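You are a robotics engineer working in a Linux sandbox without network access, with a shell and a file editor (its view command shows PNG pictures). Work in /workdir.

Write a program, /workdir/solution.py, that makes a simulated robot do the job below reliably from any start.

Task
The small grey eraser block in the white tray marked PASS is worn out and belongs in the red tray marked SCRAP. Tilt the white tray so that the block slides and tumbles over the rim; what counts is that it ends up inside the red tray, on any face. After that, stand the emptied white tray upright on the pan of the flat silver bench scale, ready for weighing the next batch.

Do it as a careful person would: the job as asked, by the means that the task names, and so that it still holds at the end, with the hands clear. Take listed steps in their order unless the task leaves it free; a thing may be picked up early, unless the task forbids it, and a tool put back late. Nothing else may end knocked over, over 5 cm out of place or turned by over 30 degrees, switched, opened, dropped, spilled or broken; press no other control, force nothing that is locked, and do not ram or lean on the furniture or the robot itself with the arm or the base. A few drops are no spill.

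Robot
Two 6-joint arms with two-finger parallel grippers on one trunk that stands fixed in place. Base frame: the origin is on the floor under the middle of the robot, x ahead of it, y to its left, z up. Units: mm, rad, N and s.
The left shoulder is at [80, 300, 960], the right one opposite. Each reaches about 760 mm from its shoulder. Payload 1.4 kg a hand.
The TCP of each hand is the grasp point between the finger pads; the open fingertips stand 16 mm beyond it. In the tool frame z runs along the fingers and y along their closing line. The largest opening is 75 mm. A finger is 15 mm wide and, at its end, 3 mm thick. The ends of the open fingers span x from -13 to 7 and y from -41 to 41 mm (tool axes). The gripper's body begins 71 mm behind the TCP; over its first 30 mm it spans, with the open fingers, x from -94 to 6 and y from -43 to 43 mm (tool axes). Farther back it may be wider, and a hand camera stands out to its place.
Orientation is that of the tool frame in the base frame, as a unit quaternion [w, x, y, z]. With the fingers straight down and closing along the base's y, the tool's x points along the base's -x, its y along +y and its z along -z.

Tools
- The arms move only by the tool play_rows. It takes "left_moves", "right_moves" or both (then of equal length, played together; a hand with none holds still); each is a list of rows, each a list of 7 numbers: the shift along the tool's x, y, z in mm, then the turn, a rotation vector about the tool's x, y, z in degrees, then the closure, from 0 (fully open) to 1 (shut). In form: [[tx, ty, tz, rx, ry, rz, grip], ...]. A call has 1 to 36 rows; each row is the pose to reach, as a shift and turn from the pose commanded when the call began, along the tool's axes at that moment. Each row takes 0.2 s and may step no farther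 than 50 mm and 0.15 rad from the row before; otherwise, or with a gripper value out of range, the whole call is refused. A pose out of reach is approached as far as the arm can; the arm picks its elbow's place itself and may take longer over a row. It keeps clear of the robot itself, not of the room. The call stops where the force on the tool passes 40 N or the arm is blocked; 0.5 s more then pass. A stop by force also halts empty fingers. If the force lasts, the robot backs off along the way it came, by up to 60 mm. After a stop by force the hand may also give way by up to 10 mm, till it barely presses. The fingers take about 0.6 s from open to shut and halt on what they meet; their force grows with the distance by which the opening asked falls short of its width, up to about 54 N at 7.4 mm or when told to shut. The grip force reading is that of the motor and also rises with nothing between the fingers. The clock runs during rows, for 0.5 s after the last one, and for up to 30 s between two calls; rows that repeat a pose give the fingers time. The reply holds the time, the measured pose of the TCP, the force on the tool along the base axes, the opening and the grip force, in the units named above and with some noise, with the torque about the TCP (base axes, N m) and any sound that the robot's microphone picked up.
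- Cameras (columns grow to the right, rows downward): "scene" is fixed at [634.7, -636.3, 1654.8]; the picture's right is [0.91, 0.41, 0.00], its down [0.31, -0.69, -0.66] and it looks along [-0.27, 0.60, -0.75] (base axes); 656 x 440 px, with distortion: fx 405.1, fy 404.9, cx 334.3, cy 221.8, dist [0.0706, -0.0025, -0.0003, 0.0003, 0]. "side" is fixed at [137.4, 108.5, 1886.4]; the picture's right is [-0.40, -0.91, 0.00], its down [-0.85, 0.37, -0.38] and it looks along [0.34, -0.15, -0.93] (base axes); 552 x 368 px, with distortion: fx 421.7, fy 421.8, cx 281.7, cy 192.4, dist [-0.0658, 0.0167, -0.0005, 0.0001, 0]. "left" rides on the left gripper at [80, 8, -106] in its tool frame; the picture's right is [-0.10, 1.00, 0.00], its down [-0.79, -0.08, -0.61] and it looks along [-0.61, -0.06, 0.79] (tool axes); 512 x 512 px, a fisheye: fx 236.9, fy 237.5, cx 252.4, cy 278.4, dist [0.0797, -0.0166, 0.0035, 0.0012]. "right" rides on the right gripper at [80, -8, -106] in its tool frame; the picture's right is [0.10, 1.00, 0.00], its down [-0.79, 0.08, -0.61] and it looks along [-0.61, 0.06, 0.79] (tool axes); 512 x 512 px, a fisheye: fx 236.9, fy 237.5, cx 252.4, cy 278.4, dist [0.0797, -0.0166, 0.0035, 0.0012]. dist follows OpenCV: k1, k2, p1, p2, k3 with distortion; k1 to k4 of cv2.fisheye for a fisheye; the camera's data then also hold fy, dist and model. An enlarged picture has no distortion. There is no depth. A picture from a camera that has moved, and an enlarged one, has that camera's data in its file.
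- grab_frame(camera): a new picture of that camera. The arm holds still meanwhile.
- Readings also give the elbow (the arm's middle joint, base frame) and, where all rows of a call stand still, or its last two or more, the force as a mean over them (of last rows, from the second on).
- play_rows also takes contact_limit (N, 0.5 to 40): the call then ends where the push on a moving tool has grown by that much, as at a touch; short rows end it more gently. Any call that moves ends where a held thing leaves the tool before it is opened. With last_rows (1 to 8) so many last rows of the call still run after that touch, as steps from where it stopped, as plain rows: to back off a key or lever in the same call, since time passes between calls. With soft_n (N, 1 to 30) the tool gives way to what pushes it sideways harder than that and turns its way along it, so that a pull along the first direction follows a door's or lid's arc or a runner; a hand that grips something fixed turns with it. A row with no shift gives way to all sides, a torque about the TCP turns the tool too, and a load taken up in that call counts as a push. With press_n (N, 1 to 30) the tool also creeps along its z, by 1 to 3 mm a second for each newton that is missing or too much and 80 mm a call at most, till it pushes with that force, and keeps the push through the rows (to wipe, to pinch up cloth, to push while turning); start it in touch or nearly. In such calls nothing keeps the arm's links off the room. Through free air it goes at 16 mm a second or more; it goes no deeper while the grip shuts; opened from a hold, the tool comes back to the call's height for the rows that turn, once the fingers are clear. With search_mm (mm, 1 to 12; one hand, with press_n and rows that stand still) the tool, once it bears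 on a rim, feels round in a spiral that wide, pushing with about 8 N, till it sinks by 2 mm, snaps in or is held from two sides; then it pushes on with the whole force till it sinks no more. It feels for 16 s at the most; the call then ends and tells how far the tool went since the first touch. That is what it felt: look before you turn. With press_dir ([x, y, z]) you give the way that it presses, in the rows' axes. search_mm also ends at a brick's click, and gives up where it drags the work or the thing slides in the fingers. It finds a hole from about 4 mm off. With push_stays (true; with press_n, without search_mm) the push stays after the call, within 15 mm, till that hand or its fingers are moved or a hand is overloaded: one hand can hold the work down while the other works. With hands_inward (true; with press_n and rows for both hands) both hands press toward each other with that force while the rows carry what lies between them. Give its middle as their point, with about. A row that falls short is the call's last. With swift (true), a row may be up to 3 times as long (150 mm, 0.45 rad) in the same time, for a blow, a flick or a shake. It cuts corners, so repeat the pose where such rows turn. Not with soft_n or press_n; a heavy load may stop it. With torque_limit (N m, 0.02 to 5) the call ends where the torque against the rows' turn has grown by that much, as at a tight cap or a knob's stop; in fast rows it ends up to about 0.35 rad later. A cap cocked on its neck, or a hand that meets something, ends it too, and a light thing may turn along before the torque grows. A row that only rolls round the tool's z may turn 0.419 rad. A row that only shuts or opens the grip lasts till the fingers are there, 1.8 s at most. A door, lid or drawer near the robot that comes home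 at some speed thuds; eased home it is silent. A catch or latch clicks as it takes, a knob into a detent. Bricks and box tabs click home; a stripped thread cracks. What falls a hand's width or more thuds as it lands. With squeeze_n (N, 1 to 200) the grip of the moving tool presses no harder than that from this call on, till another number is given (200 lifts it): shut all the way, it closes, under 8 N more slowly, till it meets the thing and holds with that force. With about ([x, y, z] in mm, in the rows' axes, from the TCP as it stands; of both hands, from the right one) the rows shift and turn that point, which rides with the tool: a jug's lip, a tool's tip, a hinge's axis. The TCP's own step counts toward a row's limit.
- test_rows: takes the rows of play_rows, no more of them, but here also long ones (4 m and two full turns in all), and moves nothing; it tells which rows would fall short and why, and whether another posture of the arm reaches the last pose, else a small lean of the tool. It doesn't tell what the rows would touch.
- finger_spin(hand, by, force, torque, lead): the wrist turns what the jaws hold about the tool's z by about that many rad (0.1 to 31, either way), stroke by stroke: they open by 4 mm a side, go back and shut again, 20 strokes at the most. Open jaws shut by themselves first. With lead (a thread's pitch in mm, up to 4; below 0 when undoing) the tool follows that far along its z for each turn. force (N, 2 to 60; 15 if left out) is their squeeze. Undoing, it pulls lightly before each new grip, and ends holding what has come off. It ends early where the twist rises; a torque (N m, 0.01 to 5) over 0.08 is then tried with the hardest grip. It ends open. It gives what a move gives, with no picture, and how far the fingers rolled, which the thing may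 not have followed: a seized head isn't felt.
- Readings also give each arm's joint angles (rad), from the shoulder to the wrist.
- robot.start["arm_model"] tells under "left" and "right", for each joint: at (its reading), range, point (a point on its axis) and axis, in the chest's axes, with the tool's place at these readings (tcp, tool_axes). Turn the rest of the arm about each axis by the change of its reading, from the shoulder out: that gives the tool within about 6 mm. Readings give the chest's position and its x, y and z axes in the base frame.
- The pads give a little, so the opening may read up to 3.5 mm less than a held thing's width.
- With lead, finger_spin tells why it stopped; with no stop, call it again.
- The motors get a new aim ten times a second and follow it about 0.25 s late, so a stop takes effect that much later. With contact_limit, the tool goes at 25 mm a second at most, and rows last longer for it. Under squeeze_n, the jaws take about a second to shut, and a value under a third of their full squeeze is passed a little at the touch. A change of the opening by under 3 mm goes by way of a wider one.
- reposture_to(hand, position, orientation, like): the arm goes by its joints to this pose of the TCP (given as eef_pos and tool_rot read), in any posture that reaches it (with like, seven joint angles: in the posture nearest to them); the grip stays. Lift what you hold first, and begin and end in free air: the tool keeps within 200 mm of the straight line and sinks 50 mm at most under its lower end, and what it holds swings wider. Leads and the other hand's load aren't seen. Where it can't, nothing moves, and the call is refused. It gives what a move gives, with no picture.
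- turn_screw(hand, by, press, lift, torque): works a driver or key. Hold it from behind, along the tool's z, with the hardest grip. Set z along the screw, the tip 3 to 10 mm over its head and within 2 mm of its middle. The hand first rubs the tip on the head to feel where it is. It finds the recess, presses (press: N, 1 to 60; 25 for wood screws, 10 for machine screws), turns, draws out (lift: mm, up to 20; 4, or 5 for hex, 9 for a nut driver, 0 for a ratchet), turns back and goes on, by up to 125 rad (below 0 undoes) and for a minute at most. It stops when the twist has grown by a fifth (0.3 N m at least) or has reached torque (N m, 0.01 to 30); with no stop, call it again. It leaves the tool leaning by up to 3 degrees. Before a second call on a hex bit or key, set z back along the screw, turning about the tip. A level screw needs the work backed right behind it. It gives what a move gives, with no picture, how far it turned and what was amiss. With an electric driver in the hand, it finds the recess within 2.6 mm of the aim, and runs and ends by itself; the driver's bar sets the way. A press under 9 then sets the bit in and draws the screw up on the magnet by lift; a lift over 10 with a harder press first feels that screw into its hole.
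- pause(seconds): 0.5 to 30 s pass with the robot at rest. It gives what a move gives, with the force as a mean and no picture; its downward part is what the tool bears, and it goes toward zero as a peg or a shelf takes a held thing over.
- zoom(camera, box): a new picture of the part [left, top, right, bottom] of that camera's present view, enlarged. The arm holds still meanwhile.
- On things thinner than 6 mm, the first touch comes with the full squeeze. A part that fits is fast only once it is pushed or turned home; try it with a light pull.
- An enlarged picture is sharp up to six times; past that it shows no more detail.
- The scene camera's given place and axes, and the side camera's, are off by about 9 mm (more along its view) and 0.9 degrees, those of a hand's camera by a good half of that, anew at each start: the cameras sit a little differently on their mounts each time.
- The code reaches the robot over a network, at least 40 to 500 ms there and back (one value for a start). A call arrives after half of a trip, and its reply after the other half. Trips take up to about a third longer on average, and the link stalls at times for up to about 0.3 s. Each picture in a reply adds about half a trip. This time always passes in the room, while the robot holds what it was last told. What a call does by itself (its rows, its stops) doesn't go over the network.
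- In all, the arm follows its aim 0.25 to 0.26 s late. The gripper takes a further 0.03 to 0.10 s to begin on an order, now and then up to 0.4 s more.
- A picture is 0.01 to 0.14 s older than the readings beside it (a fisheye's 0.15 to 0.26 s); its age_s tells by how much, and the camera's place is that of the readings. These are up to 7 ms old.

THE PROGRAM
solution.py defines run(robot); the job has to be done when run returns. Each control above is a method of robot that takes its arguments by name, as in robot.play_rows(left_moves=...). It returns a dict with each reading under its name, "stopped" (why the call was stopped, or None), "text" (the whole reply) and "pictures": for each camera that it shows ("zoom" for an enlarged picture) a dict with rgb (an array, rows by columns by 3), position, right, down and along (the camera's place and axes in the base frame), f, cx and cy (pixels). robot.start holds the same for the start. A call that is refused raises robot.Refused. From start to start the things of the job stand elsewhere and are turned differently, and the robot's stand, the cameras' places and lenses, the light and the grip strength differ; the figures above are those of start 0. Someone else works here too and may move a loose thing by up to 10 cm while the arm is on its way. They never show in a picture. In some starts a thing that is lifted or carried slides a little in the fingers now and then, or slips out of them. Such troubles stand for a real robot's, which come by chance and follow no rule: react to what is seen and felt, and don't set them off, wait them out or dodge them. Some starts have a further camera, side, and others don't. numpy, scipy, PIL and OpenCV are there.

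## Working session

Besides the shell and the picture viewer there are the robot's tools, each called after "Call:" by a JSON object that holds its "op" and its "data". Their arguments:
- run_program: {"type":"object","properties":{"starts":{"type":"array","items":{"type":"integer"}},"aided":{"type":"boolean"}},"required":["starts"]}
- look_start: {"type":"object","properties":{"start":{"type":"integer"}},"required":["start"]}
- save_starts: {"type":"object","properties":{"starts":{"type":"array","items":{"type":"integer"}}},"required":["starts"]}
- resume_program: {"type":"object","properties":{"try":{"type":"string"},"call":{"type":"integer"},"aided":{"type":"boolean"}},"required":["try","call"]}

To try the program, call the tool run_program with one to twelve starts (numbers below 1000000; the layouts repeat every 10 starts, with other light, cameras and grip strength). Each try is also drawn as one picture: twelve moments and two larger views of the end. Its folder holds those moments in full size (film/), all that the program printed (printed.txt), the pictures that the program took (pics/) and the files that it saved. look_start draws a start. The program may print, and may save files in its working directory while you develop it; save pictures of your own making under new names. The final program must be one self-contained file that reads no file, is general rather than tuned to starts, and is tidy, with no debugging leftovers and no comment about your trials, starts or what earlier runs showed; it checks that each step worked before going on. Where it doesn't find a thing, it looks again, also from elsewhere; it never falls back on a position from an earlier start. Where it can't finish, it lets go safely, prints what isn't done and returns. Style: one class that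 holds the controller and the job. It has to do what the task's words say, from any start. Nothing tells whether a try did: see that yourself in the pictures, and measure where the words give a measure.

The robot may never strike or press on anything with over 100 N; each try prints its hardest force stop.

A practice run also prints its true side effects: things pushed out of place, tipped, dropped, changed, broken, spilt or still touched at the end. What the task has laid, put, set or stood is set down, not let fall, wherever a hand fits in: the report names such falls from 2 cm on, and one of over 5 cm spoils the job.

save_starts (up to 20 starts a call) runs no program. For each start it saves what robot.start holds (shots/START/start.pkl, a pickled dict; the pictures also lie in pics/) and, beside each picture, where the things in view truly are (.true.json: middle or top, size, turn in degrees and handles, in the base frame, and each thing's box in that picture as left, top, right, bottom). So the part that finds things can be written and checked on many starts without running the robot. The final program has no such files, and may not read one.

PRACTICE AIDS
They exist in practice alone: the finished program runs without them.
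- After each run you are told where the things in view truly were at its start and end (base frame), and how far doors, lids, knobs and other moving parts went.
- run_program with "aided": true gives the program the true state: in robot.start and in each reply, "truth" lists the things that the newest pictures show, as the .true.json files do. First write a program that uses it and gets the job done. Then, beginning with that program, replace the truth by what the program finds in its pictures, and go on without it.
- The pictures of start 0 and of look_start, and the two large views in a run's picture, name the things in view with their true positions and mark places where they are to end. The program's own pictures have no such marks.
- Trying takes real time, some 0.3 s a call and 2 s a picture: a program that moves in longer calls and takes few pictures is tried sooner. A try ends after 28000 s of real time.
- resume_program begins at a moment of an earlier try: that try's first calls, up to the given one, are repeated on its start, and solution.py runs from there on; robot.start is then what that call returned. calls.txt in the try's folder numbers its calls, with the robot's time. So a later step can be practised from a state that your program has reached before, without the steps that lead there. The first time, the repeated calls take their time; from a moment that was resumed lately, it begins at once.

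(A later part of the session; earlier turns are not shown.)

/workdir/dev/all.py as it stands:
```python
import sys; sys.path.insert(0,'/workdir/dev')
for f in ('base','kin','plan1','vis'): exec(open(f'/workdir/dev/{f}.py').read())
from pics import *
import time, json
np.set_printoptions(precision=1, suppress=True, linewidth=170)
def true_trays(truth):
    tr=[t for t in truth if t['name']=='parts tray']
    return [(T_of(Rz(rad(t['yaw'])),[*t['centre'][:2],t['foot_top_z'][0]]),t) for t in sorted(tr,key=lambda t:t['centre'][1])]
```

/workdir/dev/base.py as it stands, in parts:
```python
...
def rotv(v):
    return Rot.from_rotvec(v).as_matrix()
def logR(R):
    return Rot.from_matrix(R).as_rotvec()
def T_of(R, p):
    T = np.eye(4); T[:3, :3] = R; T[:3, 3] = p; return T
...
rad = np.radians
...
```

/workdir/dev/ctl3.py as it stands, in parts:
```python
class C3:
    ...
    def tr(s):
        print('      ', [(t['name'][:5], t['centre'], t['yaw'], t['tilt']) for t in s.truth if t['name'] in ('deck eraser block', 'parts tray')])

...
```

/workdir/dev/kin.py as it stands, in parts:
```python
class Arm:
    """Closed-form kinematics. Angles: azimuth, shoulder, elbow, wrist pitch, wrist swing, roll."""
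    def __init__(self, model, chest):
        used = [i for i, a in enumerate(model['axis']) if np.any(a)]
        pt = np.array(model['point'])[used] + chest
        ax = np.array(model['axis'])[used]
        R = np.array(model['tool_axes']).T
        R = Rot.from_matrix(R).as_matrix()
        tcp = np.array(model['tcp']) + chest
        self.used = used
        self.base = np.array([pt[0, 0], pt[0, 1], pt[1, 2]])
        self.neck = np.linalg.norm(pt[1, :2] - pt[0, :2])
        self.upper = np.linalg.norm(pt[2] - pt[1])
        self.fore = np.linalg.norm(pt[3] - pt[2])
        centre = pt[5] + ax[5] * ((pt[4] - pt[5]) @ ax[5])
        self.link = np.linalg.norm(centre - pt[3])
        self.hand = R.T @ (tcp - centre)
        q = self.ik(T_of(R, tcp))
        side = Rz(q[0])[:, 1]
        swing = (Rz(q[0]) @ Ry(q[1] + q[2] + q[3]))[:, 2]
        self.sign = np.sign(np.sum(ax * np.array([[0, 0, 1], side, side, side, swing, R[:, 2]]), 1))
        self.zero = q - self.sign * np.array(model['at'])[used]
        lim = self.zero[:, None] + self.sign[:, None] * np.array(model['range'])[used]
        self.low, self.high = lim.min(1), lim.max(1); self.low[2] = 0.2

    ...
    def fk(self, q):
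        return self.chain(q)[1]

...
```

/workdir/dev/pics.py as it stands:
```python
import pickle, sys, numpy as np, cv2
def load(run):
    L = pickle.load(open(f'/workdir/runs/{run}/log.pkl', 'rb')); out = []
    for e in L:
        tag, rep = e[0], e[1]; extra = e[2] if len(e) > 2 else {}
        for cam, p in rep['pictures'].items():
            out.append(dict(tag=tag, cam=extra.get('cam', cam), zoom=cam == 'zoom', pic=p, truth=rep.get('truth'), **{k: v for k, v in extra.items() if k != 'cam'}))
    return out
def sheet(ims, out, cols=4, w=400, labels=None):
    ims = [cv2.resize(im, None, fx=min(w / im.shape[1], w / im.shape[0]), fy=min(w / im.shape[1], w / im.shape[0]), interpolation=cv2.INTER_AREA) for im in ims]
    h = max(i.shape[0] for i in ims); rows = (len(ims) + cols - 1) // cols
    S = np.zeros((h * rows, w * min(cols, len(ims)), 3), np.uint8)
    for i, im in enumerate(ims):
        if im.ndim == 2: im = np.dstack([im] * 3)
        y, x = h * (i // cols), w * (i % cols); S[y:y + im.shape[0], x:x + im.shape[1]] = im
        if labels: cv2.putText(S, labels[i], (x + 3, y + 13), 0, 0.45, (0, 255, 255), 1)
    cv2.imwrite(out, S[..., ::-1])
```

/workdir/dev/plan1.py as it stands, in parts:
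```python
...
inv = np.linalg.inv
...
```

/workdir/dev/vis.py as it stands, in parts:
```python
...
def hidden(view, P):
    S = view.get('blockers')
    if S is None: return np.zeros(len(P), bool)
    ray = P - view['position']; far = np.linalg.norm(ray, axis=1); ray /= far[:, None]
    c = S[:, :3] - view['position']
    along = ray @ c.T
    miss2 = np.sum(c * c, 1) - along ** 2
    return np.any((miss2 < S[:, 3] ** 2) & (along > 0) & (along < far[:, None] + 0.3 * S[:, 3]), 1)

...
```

View /tmp/008_start13.png

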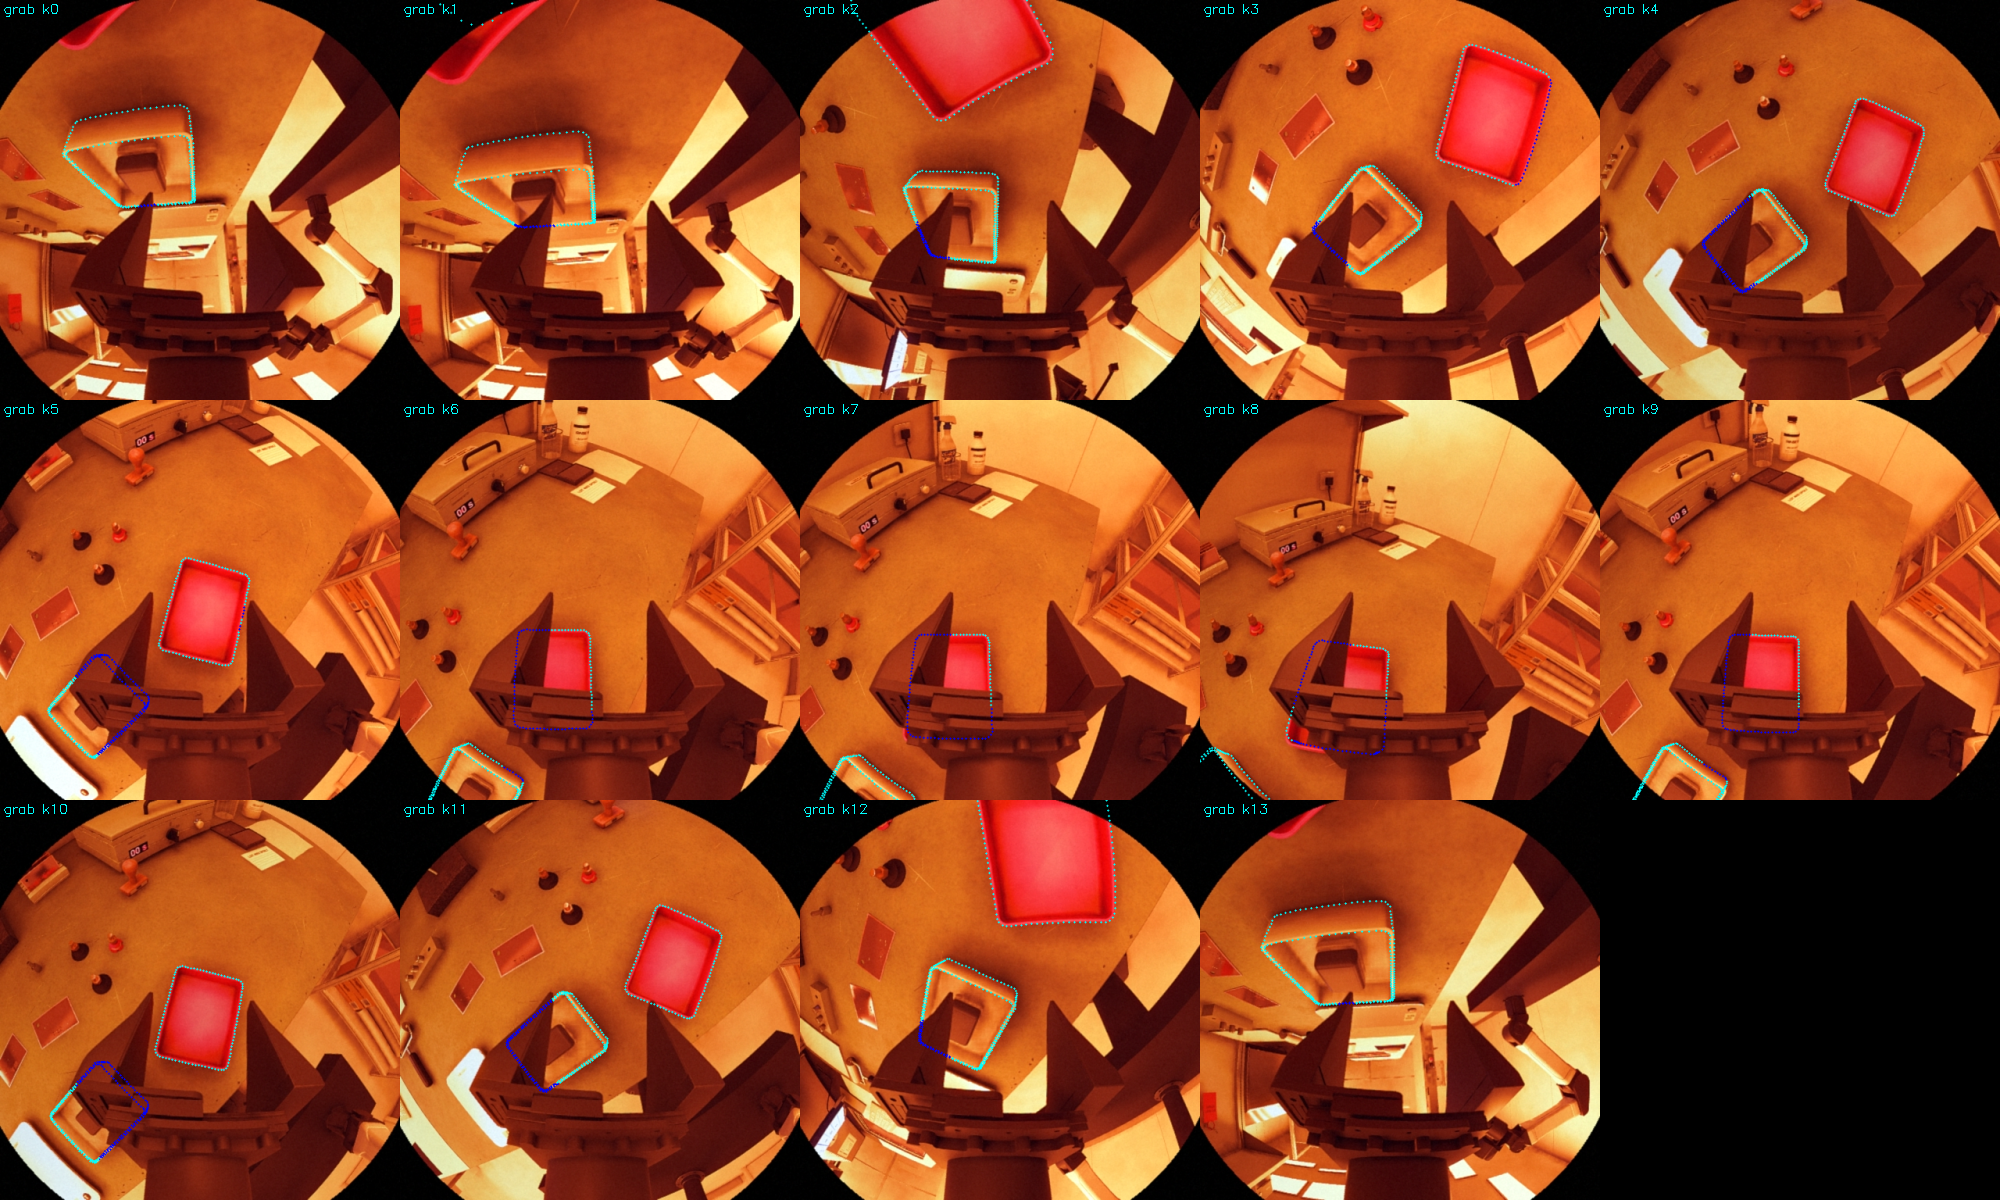

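```bash
cd /workdir && cat > /tmp/t6.py <<'EOF'
exec(open('/workdir/dev/all.py').read())
from scipy.optimize import least_squares
data=pickle.load(open('/tmp/data.pkl','rb'))
st=pickle.load(open(f'/workdir/runs/008_start0/log.pkl','rb'))[0][1]
arm=Arm(st['arm_model']['right'],np.array(st['chest position']))
C=T_of(np.eye(3),[80,-8,-106])
for run,D in data.items():
    D=[d for d in D if d[7]>90 and d[6]>0.52]
    def res(x):
        out=[]
        for nm,tag,q,qc,X,F,sup,n in D:
            seen=inv(arm.fk(q)@C)@F
            Tt=arm.fk(q+rad(x[:6]))@C@T_of(rotv(rad(x[9:12])),x[6:9])@seen
            out.append(np.r_[(Tt[:3,3]-X[:3,3])/2,np.degrees(logR(Tt[:3,:3]@X[:3,:3].T))/0.7])
        return np.r_[np.ravel(out),x/np.array([3]*6+[3]*3+[.4]*3)]
    r=least_squares(res,np.zeros(12)); print(run,r.x)
    for d,e in zip(D,r.fun[:-12].reshape(-1,6)): print('   ',d[0],d[1],e[:3]*2,e[3:]*.7, np.degrees(d[3]-d[2]))
EOF
python3 /tmp/t6.py
```

```text
008_start0 [ 0.6  1.6 -1.3  3.5 -3.1 -3.7  7.3 -2.7 -3.7  0.3  1.   0. ]
    W k0 [-3.3  2.5 -0.4] [ 0.7 -0.3 -0.2] [ 0.2  1.1 -1.3  1.2  0.4 -0.5]
    W k1 [ 0.2  0.8 -0.7] [ 0.2 -1.4 -0.5] [ 0.2 -0.2 -0.3  0.2  0.5 -0.6]
    W k2 [-0.  -0.2  0.1] [ 0.3 -0.7 -0.3] [ 0.3  0.5 -0.2 -0.  -0.7 -0.2]
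    W k3 [0.1 0.9 2.4] [-0.8 -0.1 -0.1] [ 0.3 -0.1 -0.4 -0.  -0.6 -0.3]
    W k4 [-0.3  0.1  1.6] [-2.1  0.2  0.1] [ 0.3 -0.9  0.6 -0.7 -0.6 -0.2]
    R k4 [ 0. -1. -3.] [-0.7  0.4 -0.6] [ 0.3 -0.9  0.6 -0.7 -0.6 -0.2]
    R k5 [-1.1 -4.1  3. ] [-1.1  0.4 -0.4] [-0.2 -0.6 -0.   0.  -0.3 -0.1]
    R k10 [-1.3  0.7  0.7] [-0.6  0.6  0.1] [ 0.1  0.7 -0.6  0.4  0.3  0. ]
    W k11 [-0.8  2.5  0.2] [-1.7  0.   0. ] [ 0.1  0.7 -0.9  0.2  0.5 -0. ]
    R k11 [-1.   2.  -4.3] [-0.2  0.7 -0.1] [ 0.1  0.7 -0.9  0.2  0.5 -0. ]
    W k12 [3.3 0.5 0.4] [ 0.5 -0.5 -0.9] [-0.1  0.9 -0.8  1.3  0.2  0. ]
    W k13 [ 0.9 -0.4  0.1] [ 0.9 -0.6 -0.9] [-0.1 -1.   0.7 -0.5  0.4  0.3]
008_start13 [-0.7  3.3 -3.7  4.7 -0.8  4.8  1.9  0.9  0.9  0.1  0.3  0. ]
    W k0 [-1.   2.2 -1.1] [ 0.9 -0.9 -1. ] [ 0.1  1.2 -1.3  0.9  0.2 -0.5]
    W k1 [-0.5  2.1  0.2] [ 1.2 -0.2 -1. ] [ 0.1  0.4 -0.5 -0.1  0.2 -0.3]
    W k2 [-3.4  0.2  0.9] [ 0.3  0.1 -0.7] [ 0.3  0.3 -0.1  0.2 -0.6  0.3]
    W k3 [ 2.6 -0.3  0.2] [-0.6 -0.2 -0.4] [ 0.2  0.   0.2 -0.4 -0.3 -0.3]
    W k4 [ 2.3 -0.2  1.7] [-1.7  0.4 -0. ] [ 0.2 -1.   0.6 -0.5 -0.3 -0.5]
    R k4 [2.  2.2 0.2] [ 0.1 -0.3 -0.8] [ 0.2 -1.   0.6 -0.5 -0.3 -0.5]
    R k5 [-1.1 -0.5  3.1] [-0.1  0.  -1. ] [-0.2 -0.7  0.5 -0.2 -0.8  0.2]
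    W k9 [-6.2 -2.5 -5.3] [-0.2  2.3 -1.1] [-0.3  0.4 -0.5  1.2  0.6  1. ]
    R k10 [-0.6  2.9  3.2] [ 0.2  0.1 -0.6] [ 0.1  0.3 -0.  -0.4  0.7 -0.7]
    W k11 [1.3 0.8 1.3] [-1.5  0.6 -0.2] [ 0.1 -0.2  1.  -0.5  0.5 -0.1]
    R k11 [ 0.3  3.1 -0.9] [ 0.3 -0.  -0.9] [ 0.1 -0.2  1.  -0.5  0.5 -0.1]
    W k12 [ 1.3 -1.3  0.2] [ 0.6 -0.3 -1. ] [-0.2  0.3  0.   0.2  0.2  0.5]
    W k13 [ 0.3  0.1 -1.6] [ 1.1 -0.8 -1.3] [-0.   0.2  0.7 -0.5  0.1  0.5]
008_start25 [-0.2 -0.6  1.  -0.7  0.8  0.5 -1.1  0.7  0.7  0.5 -0.1 -0. ]
    W k0 [-0.9  0.9  0.1] [0.9 0.4 0.2] [ 0.3  0.7 -0.9  0.4  0.5 -0.6]
    W k1 [-0.1  0.9  0.1] [0.6 0.1 0. ] [ 0.1  0.4  0.1  0.   0.5 -0.6]
    W k2 [-0.1  0.4 -0.1] [0.5 0.2 0.1] [ 0.2 -0.1 -0.3  0.3 -0.5 -0.1]
    W k3 [1.5 0.5 1.9] [-0.4  0.   0.2] [ 0.1 -0.   0.  -0.2 -0.6 -0.6]
    W k4 [ 0.3 -1.  -1.1] [-1.8 -0.1  0.3] [ 0.2 -0.7  0.6 -0.3 -0.5 -0.3]
    R k4 [0.9 0.9 0.7] [ 0.7 -0.6  0.1] [ 0.2 -0.7  0.6 -0.3 -0.5 -0.3]
    R k5 [-2.1 -2.   0.3] [-0.3 -0.3 -0.3] [ 0.1 -0.4  0.1  0.1 -0.6  0.3]
    R k10 [-0.6  3.   0.4] [ 0.2 -0.2  0.1] [ 0.1 -0.7 -0.7  0.5  0.4 -0.2]
    W k11 [ 0.9  0.4 -1.1] [-1.4 -0.5  0.1] [ 0.1  0.4 -0.3 -0.1  0.4 -0.2]
    W k12 [ 0.8 -1.7 -0.7] [ 0.2  0.  -0.3] [-0.1  0.7 -0.3  0.3  0.3  0.2]
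    W k13 [-0.1 -1.1  0.4] [ 1.2  0.7 -0.2] [ 0.1  0.5 -0.5  0.1  0.2  0.3]
```

```bash
cd /workdir && cat > dev/lib.py <<'EOF'
"""Tip the eraser block from the white tray into the red one, then stand the white tray on the scale.

Poses are 4x4 matrices in the base frame, lengths are in mm and angles in degrees.
A thing's frame lies in the middle of its underside, with x along its length.
"""
from itertools import product
from types import SimpleNamespace

import cv2
import numpy as np
from numpy.linalg import inv, norm
from scipy.ndimage import maximum_filter1d
from scipy.optimize import least_squares
from scipy.spatial.transform import Rotation

BENCH = 900.0
UP = np.array([0.0, 0.0, 1.0])

# Rounded boxes. `channel` is the picture channel that shows the outline best, `darker` the weight
# of edges at which the thing is darker than its background.
WHITE = SimpleNamespace(name='white tray', half=(75.0, 57.5), height=35.0, corner=11.0, wall=3.0,
                        taper=2.0, channel='light', darker=0.3)
RED = SimpleNamespace(name='red tray', half=(75.0, 57.5), height=35.0, corner=11.0, wall=0.0,
                      taper=2.0, channel='red', darker=0.0)
SCALE = SimpleNamespace(name='scale', half=(110.0, 85.0), height=18.0, corner=20.0, wall=0.0,
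                        taper=4.0, channel='light', darker=1.0)
TARE_BUTTON = np.array([-86.0, -55.0, 19.0])
PAN_MIDDLE = (18.0, 0.0, 18.0)
TRAY_CORNERS = np.array(list(product((-75, 75), (-57.5, 57.5), (0, 35))))


# ---------------------------------------------------------------- poses

def turn(axis, angle):
    i, j = {'x': (1, 2), 'y': (2, 0), 'z': (0, 1)}[axis]
    pose = np.zeros(np.shape(angle) + (4, 4)) + np.eye(4)
    pose[..., i, i] = pose[..., j, j] = np.cos(np.radians(angle))
    pose[..., j, i] = np.sin(np.radians(angle))
    pose[..., i, j] = -pose[..., j, i]
    return pose


def shift(x, y, z):
    pose = np.zeros(np.broadcast(x, y, z).shape + (4, 4)) + np.eye(4)
    pose[..., 0, 3], pose[..., 1, 3], pose[..., 2, 3] = x, y, z
    return pose


def raised(pose, height):
    return shift(0, 0, height) @ pose


def to_vector(pose):
    """Shift and rotation vector of a pose."""
    spin = Rotation.from_matrix(pose[..., :3, :3]).as_rotvec()
    return np.concatenate([pose[..., :3, 3], np.degrees(spin)], -1)


def from_vector(vector):
    pose = shift(*vector[:3])
    pose[:3, :3] = Rotation.from_rotvec(np.radians(vector[3:])).as_matrix()
    return pose


def yaw_of(pose):
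    return np.degrees(np.arctan2(pose[1, 0], pose[0, 0]))


def upright(pose, level):
    return shift(pose[0, 3], pose[1, 3], level) @ turn('z', yaw_of(pose))


def apply(pose, points):
    return np.asarray(points) @ pose[:3, :3].T + pose[:3, 3]


def unit(vectors):
    return vectors / (norm(vectors, axis=-1, keepdims=True) + 1e-9)


def grid(xs, ys, z):
    return np.stack(np.broadcast_arrays(xs[:, None], ys[None], z), -1)


# ---------------------------------------------------------------- kinematics
# Joints: azimuth, shoulder, elbow, wrist pitch, wrist swing, roll. `arm.offset` is what the
# true angles differ by from those that the motors report.

def arm_geometry(model, chest):
    used = [i for i, axis in enumerate(model['axis']) if np.any(axis)]
    points, axes = np.array(model['point'])[used] + chest, np.array(model['axis'])[used]
    tool = shift(*(np.array(model['tcp']) + chest))
    tool[:3, :3] = Rotation.from_matrix(np.array(model['tool_axes']).T).as_matrix()
    wrist = points[5] + axes[5] * ((points[4] - points[5]) @ axes[5])
    links = [norm(points[1, :2] - points[0, :2]), norm(points[2] - points[1]),
             norm(points[3] - points[2]), norm(wrist - points[3])]
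    arm = SimpleNamespace(base=np.array([*points[0, :2], points[1, 2]]), links=links,
                          hand=-apply(inv(tool), wrist), offset=np.zeros(6))
    joints = joints_for(arm, tool)
    frame = turn('z', joints[0]) @ turn('y', joints[1:4].sum())
    sense = np.sign(np.sum(axes * [UP, *[frame[:3, 1]] * 3, frame[:3, 2], tool[:3, 2]], 1))
    travel = np.degrees(np.array(model['range']) - np.array(model['at'])[:, None])[used]
    arm.low, arm.high = np.sort(joints[:, None] + sense[:, None] * travel).T + [[1.0], [-1.0]]
    arm.low[2] = 12.0
    return arm


def joints_for(arm, pose):
    """Joint angles for tool poses; NaN where the arm is too short."""
    neck, upper, fore, link = arm.links
    axes = pose[..., :3, :3]
    wrist = pose[..., :3, 3] - axes @ arm.hand - arm.base
    azimuth = np.arctan2(wrist[..., 1], wrist[..., 0])
    axes = turn('z', -np.degrees(azimuth))[..., :3, :3] @ axes
    pitch = np.arctan2(-axes[..., 2, 2], axes[..., 0, 2])
    swing = np.arcsin(np.clip(axes[..., 1, 2], -1, 1))
    roll = np.arctan2(axes[..., 1, 0], axes[..., 1, 1])
    out = np.hypot(wrist[..., 0], wrist[..., 1]) - neck - link * np.cos(pitch)
    rise = wrist[..., 2] + link * np.sin(pitch)
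    with np.errstate(invalid='ignore'):
        elbow = np.arccos((out ** 2 + rise ** 2 - upper ** 2 - fore ** 2) / (2 * upper * fore))
    shoulder = -np.arctan2(rise, out) - np.arctan2(fore * np.sin(elbow), upper + fore * np.cos(elbow))
    angles = np.stack([azimuth, shoulder, elbow, pitch - shoulder - elbow, swing, roll], -1)
    return np.degrees(angles) - arm.offset


def chain(arm, joints):
    """Frames at the shoulder, the elbow, the two wrist joints and the tool."""
    angles = np.moveaxis(joints + arm.offset, -1, 0)
    frames = [shift(*arm.base)]
    for axis, angle, length in zip('zyyy', angles, arm.links):
        frames.append(frames[-1] @ turn(axis, angle) @ shift(length, 0, 0))
    hand = turn('z', angles[4]) @ turn('x', angles[5]) @ turn('y', 90) @ shift(*arm.hand)
    return frames[1:] + [frames[-1] @ hand]


def tool_pose(arm, joints):
    return chain(arm, joints)[-1]


def with_offset(arm, offset):
    return SimpleNamespace(**{**vars(arm), 'offset': offset})


def margin(arm, joints):
    """Degrees left to the nearest joint limit; a nearly straight elbow counts as one."""
    room = np.minimum(joints - arm.low - [0, 0, 10, 0, 0, 0], arm.high - joints).min(-1)
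    return np.nan_to_num(room, nan=-40.0)


def nearest_joints(arm, pose, near):
    """Joint angles within the limits, giving up some orientation if need be."""
    joints = joints_for(arm, pose)
    if np.all((joints > arm.low) & (joints < arm.high)):
        return joints
    miss = least_squares(lambda q: to_vector(inv(pose) @ tool_pose(arm, q)),
                         np.clip(near, arm.low + 0.1, arm.high - 0.1), bounds=(arm.low, arm.high))
    if norm(miss.fun[:3]) > 8 or norm(miss.fun[3:]) > 12:
        raise RuntimeError('a pose is out of reach')
    return miss.x


def joint_offsets(arm, sightings):
    """Offsets with which the things that the hand has seen stand upright at their known levels."""
    joints, in_tool, levels = map(np.array, zip(*sightings))

    def misfit(offset):
        things = tool_pose(with_offset(arm, offset), joints) @ in_tool
        return np.r_[(things[:, 2, 3] - levels) / 3, things[:, :2, 2].ravel() / 0.02,
                     offset / [1.0, 1.5, 1.5, 3.0, 3.0, 3.0]]
    return least_squares(misfit, arm.offset, loss='soft_l1').x


def arm_spheres(arm, joints, gap):
    """Spheres (x, y, z, radius) that cover an arm with its gripper."""
    *frames, tool = chain(arm, joints)
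    knots = [frame[:3, 3] for frame in frames]
    links = np.vstack([np.linspace([*a, 48], [*b, 48], 6) for a, b in zip(knots, knots[1:])])
    parts = [(-44, 0, -122, 36)]
    for side in (-1, 1):
        finger = ((-1, 2, 10, 7), (-6, 5, -4, 11), (-12, 9, -22, 17), (-14, 12, -46, 22),
                  (-35, 6, -28, 18), (-50, 8, -46, 24), (-80, 8, -54, 14))
        parts += [(x, side * (gap / 2 + y), z, radius) for x, y, z, radius in finger]
        parts += [(x, side * y, -72, 22) for x in (-14, -44, -74) for y in (12, 36)]
    parts = np.array(parts, float)
    return np.vstack([links, np.c_[apply(tool, parts[:, :3]), parts[:, 3]]])


def tray_spheres(pose):
    centres = apply(pose, grid(np.linspace(-58, 58, 6), np.linspace(-41, 41, 5), 17.5).reshape(-1, 3))
    return np.c_[centres, np.full(len(centres), 25.0)]


# ---------------------------------------------------------------- pictures

def make_view(picture, correction, blockers):
    """A picture with its corrected camera pose, its channels and the spheres that may hide things."""
    camera = shift(*picture['position'])
    camera[:3, :3] = np.transpose([picture[axis] for axis in ('right', 'down', 'along')])
    camera = correction @ camera
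    r, g, b = cv2.split(cv2.GaussianBlur(picture['rgb'].astype(np.float32), (0, 0), 0.7))
    return dict(picture, camera=camera, eye=camera[:3, 3], blockers=blockers,
                light=np.log(g + 0.25 * r + 0.5 * b + 15), red=(r - 2 * g + b) / 200)


def project(view, points):
    """Pixel columns and rows; far outside the picture for points beyond the lens's field."""
    x, y, z = np.moveaxis(apply(inv(view['camera']), points), -1, 0)
    across = np.hypot(x, y) + 1e-9
    angle = np.arctan2(across, z)
    dist = view.get('dist')
    if view.get('model') == 'fisheye':
        gain = angle * np.polyval([*dist[::-1], 1], angle ** 2) / across
    else:
        gain = 1 / np.maximum(z, 1)
        if dist is not None:
            gain = gain * np.polyval([dist[4], dist[1], dist[0], 1], (across * gain) ** 2)
    pixels = np.stack([view['f'] * x * gain + view['cx'], view.get('fy', view['f']) * y * gain + view['cy']], -1)
    return np.where(angle[..., None] < 1.1, pixels, -1e4).astype(np.float32)


def sample(view, channel, points):
    """A channel's values at points in the room; NaN outside the picture."""
    pixels = project(view, points).reshape(-1, points.shape[-2], 2)
    values = cv2.remap(view[channel], pixels, None, cv2.INTER_LINEAR, borderValue=np.nan)
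    return values.reshape(points.shape[:-1])


def hidden(view, points):
    rays = points - view['eye']
    centres, radii = view['blockers'][:, :3] - view['eye'], view['blockers'][:, 3]
    along = unit(rays) @ centres.T
    struck = np.sum(centres ** 2, 1) - along ** 2 < radii ** 2
    return np.any(struck & (along > 0) & (along < norm(rays, axis=-1)[..., None] + 0.3 * radii), -1)


def seen(view, channel, points):
    """Like sample, and NaN too where the robot or its load is in the way."""
    return np.where(hidden(view, points), np.nan, sample(view, channel, points))


def typical(values):
    values = values[np.isfinite(values)]
    return np.median(values) if len(values) > 3 else np.nan


def circle():
    angles = np.linspace(0, 2 * np.pi, 16, endpoint=False)
    return np.stack([np.cos(angles), np.sin(angles), 0 * angles], 1)


def perimeter(shape, step=5.0):
    """Points round a shape's footprint, with their outward normals."""
    points, normals = [], []
    for side in range(4):
        a, b = np.roll(shape.half, side) - shape.corner
        count, bends = int(2 * b / step), max(4, int(1.6 * shape.corner / step))
        along = np.r_[(np.arange(count) + 0.5) / count * 2 * b - b, [b] * bends]
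        bend = np.r_[[0.0] * count, (np.arange(bends) + 0.5) / bends * 90]
        frames = turn('z', 90 * side) @ shift(a, along, 0) @ turn('z', bend) @ shift(shape.corner, 0, 0)
        points.append(frames[:, :3, 3])
        normals.append(frames[:, :3, 0])
    return np.vstack(points), np.vstack(normals)


def ring(shape, pose, outset):
    """Points at the height of a shape's top, that far outside its edge."""
    points, normals = perimeter(shape)
    return apply(pose, points + outset * normals + shape.height * UP)


def outline(shape, pose, eye):
    """The edges that show from the eye: points, tangents, and directions across them into the thing."""
    points, out = perimeter(shape)
    eye = apply(inv(pose), eye)
    tangents, ups = np.cross(UP, out), np.tile(UP, (len(points), 1))
    top, foot = points + shape.height * UP, points - shape.taper * out + UP
    rise = unit(top - foot)
    facing = np.sum(np.cross(tangents, rise) * (eye - top), 1) > 0
    above, below = eye[2] > shape.height, eye[2] < 0
    edges = [(top, tangents, -out if above else -ups, facing != above),
             (foot, tangents, -out if below else ups, facing != below)]
    everywhere = np.ones(len(points), bool)
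    if above and shape is WHITE:
        edges.append((top - shape.wall * out, tangents, out, everywhere))
    if above and shape is SCALE:
        edges.append((top, tangents, -out, facing))
    for height in np.arange(4, shape.height - 2, 4):
        wall = foot + height * rise
        edges.append(((wall + np.roll(wall, 1, 0)) / 2, rise, -out, facing != np.roll(facing, 1)))
    points, tangents, inward = (np.vstack([edge[i][edge[3]] for edge in edges]) for i in range(3))
    across = unit(np.cross(points - eye, tangents))
    across *= np.where(np.sum(across * inward, 1) < 0, -1, 1)[:, None]
    return apply(pose, points), tangents @ pose[:3, :3].T, across @ pose[:3, :3].T


def edge_profiles(view, shape, pose, offsets):
    """For each visible outline point, how strong an edge the picture has at each offset across it."""
    points, tangents, across = outline(shape, pose, view['eye'])
    visible = np.isfinite(seen(view, shape.channel, points))
    points, tangents, across = points[visible], tangents[visible], across[visible]
    if len(points) < 12:
        return points, across, None
    step = offsets[1] - offsets[0]
    pixel = np.median(norm(points - view['eye'], axis=1)) / view['f']
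    span = max(1, round(max(0.6, pixel) / step))
    offsets = offsets[0] + np.arange(-span, len(offsets) + span) * step
    lines = points[:, None] + offsets[:, None] * across[:, None]
    values = np.mean([sample(view, shape.channel, lines + t * tangents[:, None]) for t in (-1.7, 0, 1.7)], 0)
    slope = np.nan_to_num(values[:, 2 * span:] - values[:, :-2 * span])
    strength = 0
    for sign, weight in ((1, 1.0), (-1, shape.darker)):
        rise = np.maximum(sign * slope, 0)
        peak = rise >= maximum_filter1d(rise, 2 * span + 1, axis=1)
        strength = strength + weight * peak * rise ** 2 / (rise ** 2 + 0.01)
    return points, across, strength


def fit(view, shape, guess, pivot, doubt, reach):
    """Fit a shape's outline to a picture; return the pose and the share of the outline borne out.

    `doubt` is the expected error of the guess along and about the axes of `pivot`,
    `reach` the greatest distance at which edges are looked for.
    """
    scales = np.r_[doubt[:3], np.radians(doubt[3:])]
    random = np.random.default_rng(0)
    state, pose = np.zeros(6), guess
    for reach, blurs, starts in ((reach, (0.16 * reach, 0.09 * reach, 0.05 * reach, 1.0), 200),
                                 (9.0, (2.0, 1.3, 0.8), 20), (5.0, (0.8, 0.6), 1)):
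        offsets = np.linspace(-reach, reach, 97)
        points, across, strength = edge_profiles(view, shape, pose, offsets)
        if strength is None:
            return guess, 0.0
        levers = np.cross(points - apply(pivot, state[:3] * doubt[:3]), across)
        slopes = np.hstack([across @ pivot[:3, :3], levers @ pivot[:3, :3]]) * scales
        steps = random.standard_normal((starts, 6)) * (np.arange(starts) > 0)[:, None]
        steps /= np.maximum(1, np.sqrt(np.mean((steps @ slopes.T) ** 2, 1)) / (0.45 * reach))[:, None]

        def look_up(table):
            columns = np.rint((steps @ slopes.T / reach + 1) * 48).astype(int)
            return table[np.arange(len(table)), np.clip(columns, 0, 96)] * (np.abs(columns - 48) <= 48)

        for blur in blurs:
            kernel = np.exp(-0.5 * ((offsets[:, None] - offsets) / blur) ** 2)
            mass = strength @ kernel
            pull = (strength * offsets) @ kernel / (mass + 1e-9)
            trust = mass / (mass + 0.3) / (6 * blur ** 2)
            for _ in range(4):
                weights = look_up(trust)
                normal = (slopes.T * weights[:, None]) @ slopes + np.eye(6)
                steps = np.linalg.solve(normal, ((weights * look_up(pull)) @ slopes - state)[..., None])[..., 0]
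        support = look_up(np.minimum(mass, 1))
        best = np.argmax(support.sum(1) - 0.75 * np.sum((state + steps) ** 2, 1))
        state = state + steps[best]
        pose = pivot @ from_vector(state * doubt) @ inv(pivot) @ guess
    return pose, support[best].mean()


def candidates(view, shape, count=6, cell=3.0):
    """Upright poses on the bench at which the picture's edges best match the shape's top."""
    xs, ys = np.arange(150, 950, cell), np.arange(-750, 750, cell)
    down, right = np.gradient(sample(view, shape.channel, grid(xs, ys, BENCH + shape.height)))
    edges = np.nan_to_num(down + 1j * right)
    edges = edges ** 2 / (np.abs(edges) ** 2 + 0.03 ** 2)
    edges = [cv2.GaussianBlur(part.astype(np.float32), (0, 0), 0.8) for part in (edges.real, edges.imag)]
    points, normals = (part @ [1, 1j, 0] for part in perimeter(shape, cell))
    radius = int(np.abs(points).max() / cell) + 2
    yaws, scores = np.arange(0, 180, 3), []
    for spin in np.exp(1j * np.radians(yaws)):
        cells = np.round(points * spin / cell) + radius * (1 + 1j)
        kernel = np.zeros((2 * radius + 1,) * 2, np.complex64)
        np.add.at(kernel, (cells.real.astype(int), cells.imag.astype(int)), (normals * spin) ** 2)
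        scores.append(sum(cv2.filter2D(part, -1, weights.copy(), borderType=cv2.BORDER_CONSTANT)
                          for part, weights in zip(edges, (kernel.real, kernel.imag))))
    best, best_yaw = np.max(scores, 0), yaws[np.argmax(scores, 0)]
    for _ in range(count):
        i, j = np.unravel_index(best.argmax(), best.shape)
        yield shift(xs[i], ys[j], BENCH) @ turn('z', best_yaw[i, j])
        best[max(0, i - 16):i + 17, max(0, j - 16):j + 17] = -np.inf


def likeness(view, shape, pose):
    """How much a fitted pose looks like the thing in colour and marks, from 0 to 1."""
    redness = typical(seen(view, 'red', ring(shape, pose, -8)))
    if shape is RED:
        score = (redness - 0.5) / 0.25
    elif shape is WHITE:
        rim = seen(view, 'light', ring(shape, pose, -1.5)) - sample(view, 'light', ring(shape, pose, 7))
        score = min(typical(rim) / 0.3, (0.7 - redness) / 0.15)
    else:
        face, button = (seen(view, 'light', apply(pose, TARE_BUTTON + r * circle())) for r in (14, 6.5))
        score = np.percentile(face - button, 25) / 0.25
    return float(np.clip(np.nan_to_num(score), 0, 1))


def block_in(view, shape, pose):
    """Where in a tray the block lies, in the tray's frame, or None."""
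    points = grid(np.arange(-66, 67, 2.0), np.arange(-48, 49, 2.0), 35.0)
    values = seen(view, shape.channel, apply(pose, points))
    if np.isfinite(values).mean() < 0.3:
        return None
    with np.errstate(invalid='ignore'):
        odd = values < np.nanpercentile(values, 70) - (0.35 if shape is RED else 0.5)
    odd = cv2.morphologyEx(odd.astype(np.uint8), cv2.MORPH_OPEN, np.ones((9, 9))) > 0
    return points[odd].mean(0)[:2] if odd.sum() * 4 > 800 else None
EOF
cat > /tmp/t7.py <<'EOF'
exec(open('/workdir/dev/lib.py').read())
import pickle,os,glob,json,time
np.set_printoptions(precision=2,suppress=True,linewidth=170)
def truth_of(n):
    th={}
    for f in glob.glob(f'/workdir/shots/{n}/pics/*.true.json'):
        for t in json.load(open(f))['things']: th[(t['name'],tuple(t.get('centre',t.get('top'))))]=t
    th=list(th.values()); tr=sorted([t for t in th if t['name']=='parts tray'],key=lambda t:t['centre'][1])
    s=[t for t in th if t['name']=='bench scale'][0]
    P=lambda t,d=0: shift(*t['centre'][:2],900)@turn('z',t['yaw']+d)
    return P(tr[1]),P(tr[0]),P(s,90)
def read_pose(rep,h):
    T=shift(*rep[h+'_eef_pos']); T[:3,:3]=Rotation.from_quat(np.roll(rep[h+'_tool_rot'],-1)).as_matrix(); return T
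if __name__=='__main__':
  for n in sorted(map(int,os.listdir('/workdir/shots'))):
    st=pickle.load(open(f'/workdir/shots/{n}/start.pkl','rb')); W,R,S=truth_of(n); line=f'{n:2d}'
    arms={h:arm_geometry(st['arm_model'][h],np.array(st['chest position'])) for h in ('left','right')}
    B=np.vstack([arm_spheres(a,joints_for(a,read_pose(st,h)),75) for h,a in arms.items()])
    for cam in ('scene','side'):
        v=make_view(st['pictures'][cam],np.eye(4),B)
        for sh,T in ((RED,R),(WHITE,W),(SCALE,S)):
            t0=time.time(); c=[]
            for X in candidates(v,sh):
                X,sup=fit(v,sh,X,X,np.array([8,8,12,1,1,4.]),16)
                for Y in (X,X@turn('z',180)):
                    ok=norm(Y[:2,3]-T[:2,3])<45 and abs((yaw_of(Y)-yaw_of(T)+90)%180-90)<10
                    c.append((sup*likeness(v,sh,Y),ok,Y))
            good=max([(s,i) for i,(s,ok,Y) in enumerate(c) if ok]+[(0,-1)]); bad=max([s for s,ok,Y in c if not ok]+[0])
            b=block_in(v,sh,c[good[1]][2]) if sh is not SCALE and good[1]>=0 else None
            line+=f' | {good[0]:.2f}/{bad:.2f}'+('!' if bad>=good[0] else ' ')+(f'{b.round()}' if b is not None else '')
    print(line,f'{time.time()-t0:.1f}')
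  print(arms['right'])
EOF
python3 /tmp/t7.py
```

```text
 0 | 0.61/0.00  | 0.42/0.14 [11.  0.] | 0.00/0.09! | 0.32/0.00 [ 53. -35.] | 0.38/0.08 [ -8. -15.] | 0.00/0.17! 0.8
 2 | 0.67/0.00  | 0.39/0.14 [8. 3.] | 0.00/0.00! | 0.56/0.00  | 0.40/0.17 [ 3. -6.] | 0.30/0.15  0.8
 3 | 0.63/0.00  | 0.54/0.05 [-1.  5.] | 0.61/0.00  | 0.40/0.00 [ 51. -33.] | 0.41/0.00 [ 3. -7.] | 0.17/0.00  0.7
 4 | 0.54/0.00  | 0.49/0.03 [12.  7.] | 0.19/0.00  | 0.72/0.00  | 0.41/0.02 [4. 1.] | 0.10/0.01  0.8
 5 | 0.63/0.00  | 0.29/0.18 [36.  1.] | 0.45/0.01  | 0.39/0.00  | 0.28/0.09 [ 2. -7.] | 0.45/0.02  0.9
 6 | 0.71/0.00  | 0.57/0.04 [-2. -2.] | 0.74/0.29  | 0.57/0.00  | 0.39/0.15 [-17.  -8.] | 0.69/0.01  0.8
 7 | 0.61/0.00  | 0.47/0.07 [-1.  7.] | 0.60/0.02  | 0.40/0.00 [-33. -33.] | 0.31/0.12  | 0.67/0.00  0.8
 8 | 0.59/0.00  | 0.47/0.03 [37. 11.] | 0.13/0.06  | 0.61/0.00  | 0.40/0.15 [ 2. -1.] | 0.14/0.00  0.8
 9 | 0.65/0.00  | 0.60/0.14 [4. 3.] | 0.61/0.01  | 0.55/0.00  | 0.48/0.17 [ 1. -5.] | 0.41/0.00  0.8
10 | 0.73/0.00  | 0.51/0.05 [7. 6.] | 0.00/0.00! | 0.55/0.00  | 0.44/0.10 [-0.  0.] | 0.72/0.17  0.8
12 | 0.74/0.00  | 0.42/0.15 [8. 4.] | 0.63/0.02  | 0.58/0.00  | 0.48/0.21 [ 3. -5.] | 0.44/0.18  0.8
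13 | 0.57/0.00  | 0.56/0.04 [4. 6.] | 0.54/0.24  | 0.63/0.00  | 0.38/0.12 [-4.  1.] | 0.59/0.00  1.1
14 | 0.70/0.00  | 0.34/0.13 [39. -2.] | 0.49/0.04  | 0.66/0.27  | 0.38/0.03 [-0.  1.] | 0.66/0.01  1.1
15 | 0.57/0.00  | 0.20/0.09 [26.  1.] | 0.55/0.00  | 0.66/0.00 [ 13. -12.] | 0.34/0.03 [ 1. -8.] | 0.40/0.16  1.1
16 | 0.57/0.17  | 0.61/0.08 [-10.   4.] | 0.44/0.01  | 0.58/0.00  | 0.44/0.15  | 0.63/0.00  1.0
17 | 0.59/0.00 [ 12. -12.] | 0.36/0.04 [13. -0.] | 0.51/0.00  | 0.46/0.00 [-22.  -6.] | 0.40/0.11 [-3.  0.] | 0.79/0.22  1.1
18 | 0.62/0.00  | 0.47/0.10 [12.  4.] | 0.56/0.00  | 0.49/0.00 [-4. -5.] | 0.40/0.11 [-3. -1.] | 0.62/0.00  1.1
19 | 0.60/0.00  | 0.53/0.01 [-5.  2.] | 0.63/0.10  | 0.83/0.00  | 0.43/0.05 [ 3. -4.] | 0.00/0.00! 1.1
20 | 0.62/0.00  | 0.30/0.02 [12. -1.] | 0.47/0.02  | 0.58/0.26  | 0.40/0.09 [-0.  2.] | 0.07/0.01  1.1
22 | 0.69/0.24  | 0.52/0.03 [-11.   3.] | 0.35/0.05  | 0.55/0.00  | 0.45/0.10 [ 4. -6.] | 0.00/0.00! 1.2
23 | 0.50/0.00  | 0.40/0.21  | 0.00/0.00! | 0.42/0.00 [ 52. -36.] | 0.43/0.01 [ 2. -6.] | 0.42/0.02  1.1
24 | 0.63/0.00  | 0.38/0.00 [39. -6.] | 0.56/0.00  | 0.69/0.00  | 0.52/0.14 [3. 2.] | 0.00/0.03! 1.1
25 | 0.47/0.00  | 0.49/0.05 [ 3. -5.] | 0.17/0.30! | 0.63/0.00  | 0.37/0.07 [5. 2.] | 0.08/0.00  1.1
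26 | 0.56/0.00 [ 18. -11.] | 0.44/0.11 [10.  2.] | 0.71/0.10  | 0.58/0.00 [-25. -10.] | 0.37/0.03 [ -8. -15.] | 0.54/0.18  1.1
27 | 0.66/0.00  | 0.29/0.01 [43. -2.] | 0.45/0.00  | 0.36/0.00 [-36. -32.] | 0.32/0.15  | 0.63/0.01  1.1
28 | 0.58/0.00  | 0.46/0.01 [-1.  6.] | 0.65/0.26  | 0.56/0.00  | 0.36/0.14 [ 0. -7.] | 0.28/0.00  1.0
29 | 0.54/0.00  | 0.49/0.12 [6. 2.] | 0.64/0.05  | 0.64/0.00 [25.  0.] | 0.36/0.11 [ 2. -7.] | 0.00/0.01! 1.2
30 | 0.68/0.00  | 0.48/0.13 [12.  5.] | 0.00/0.01! | 0.72/0.00  | 0.45/0.27 [ 1. -0.] | 0.00/0.17! 1.1
32 | 0.64/0.00  | 0.33/0.12 [12. -1.] | 0.51/0.00  | 0.57/0.00  | 0.37/0.16 [-2. -3.] | 0.56/0.13  1.1
33 | 0.58/0.18  | 0.40/0.23  | 0.02/0.04! | 0.39/0.00 [ 53. -35.] | 0.40/0.16 [ 3. -6.] | 0.21/0.00  1.1
34 | 0.71/0.00  | 0.35/0.11 [39. -2.] | 0.61/0.00  | 0.47/0.00  | 0.37/0.04 [ 2. -8.] | 0.00/0.00! 1.1
35 | 0.49/0.00  | 0.32/0.00 [  7. -11.] | 0.09/0.07  | 0.62/0.00  | 0.46/0.09 [1. 3.] | 0.55/0.07  1.0
36 | 0.58/0.00  | 0.40/0.17 [37. -2.] | 0.60/0.01  | 0.51/0.18  | 0.41/0.13 [-16.  -2.] | 0.50/0.00  1.1
37 | 0.52/0.00 [8. 7.] | 0.58/0.00 [2. 5.] | 0.52/0.11  | 0.50/0.00  | 0.39/0.01 [ 3. -7.] | 0.00/0.01! 1.1
38 | 0.59/0.00  | 0.49/0.12 [10.  7.] | 0.00/0.34! | 0.48/0.00  | 0.37/0.00 [ 0. -7.] | 0.45/0.18  1.2
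39 | 0.66/0.22  | 0.50/0.16 [-1.  4.] | 0.56/0.08  | 0.70/0.00  | 0.34/0.12 [-1. -2.] | 0.10/0.01  1.1
namespace(base=array([  60., -300.,  960.]), links=[np.float64(19.961212388028944), np.float64(263.9732941037787), np.float64(252.2647220679102), np.float64(73.97194144279959)], hand=array([ 44.04,   0.  , 166.29]), offset=array([0., 0., 0., 0., 0., 0.]), low=array([-147.  , -176.98,   12.  ,  -73.24,  -87.  , -117.  ]), high=array([172.  ,  27.02, 160.22, 100.76,  87.  , 117.  ]))
```

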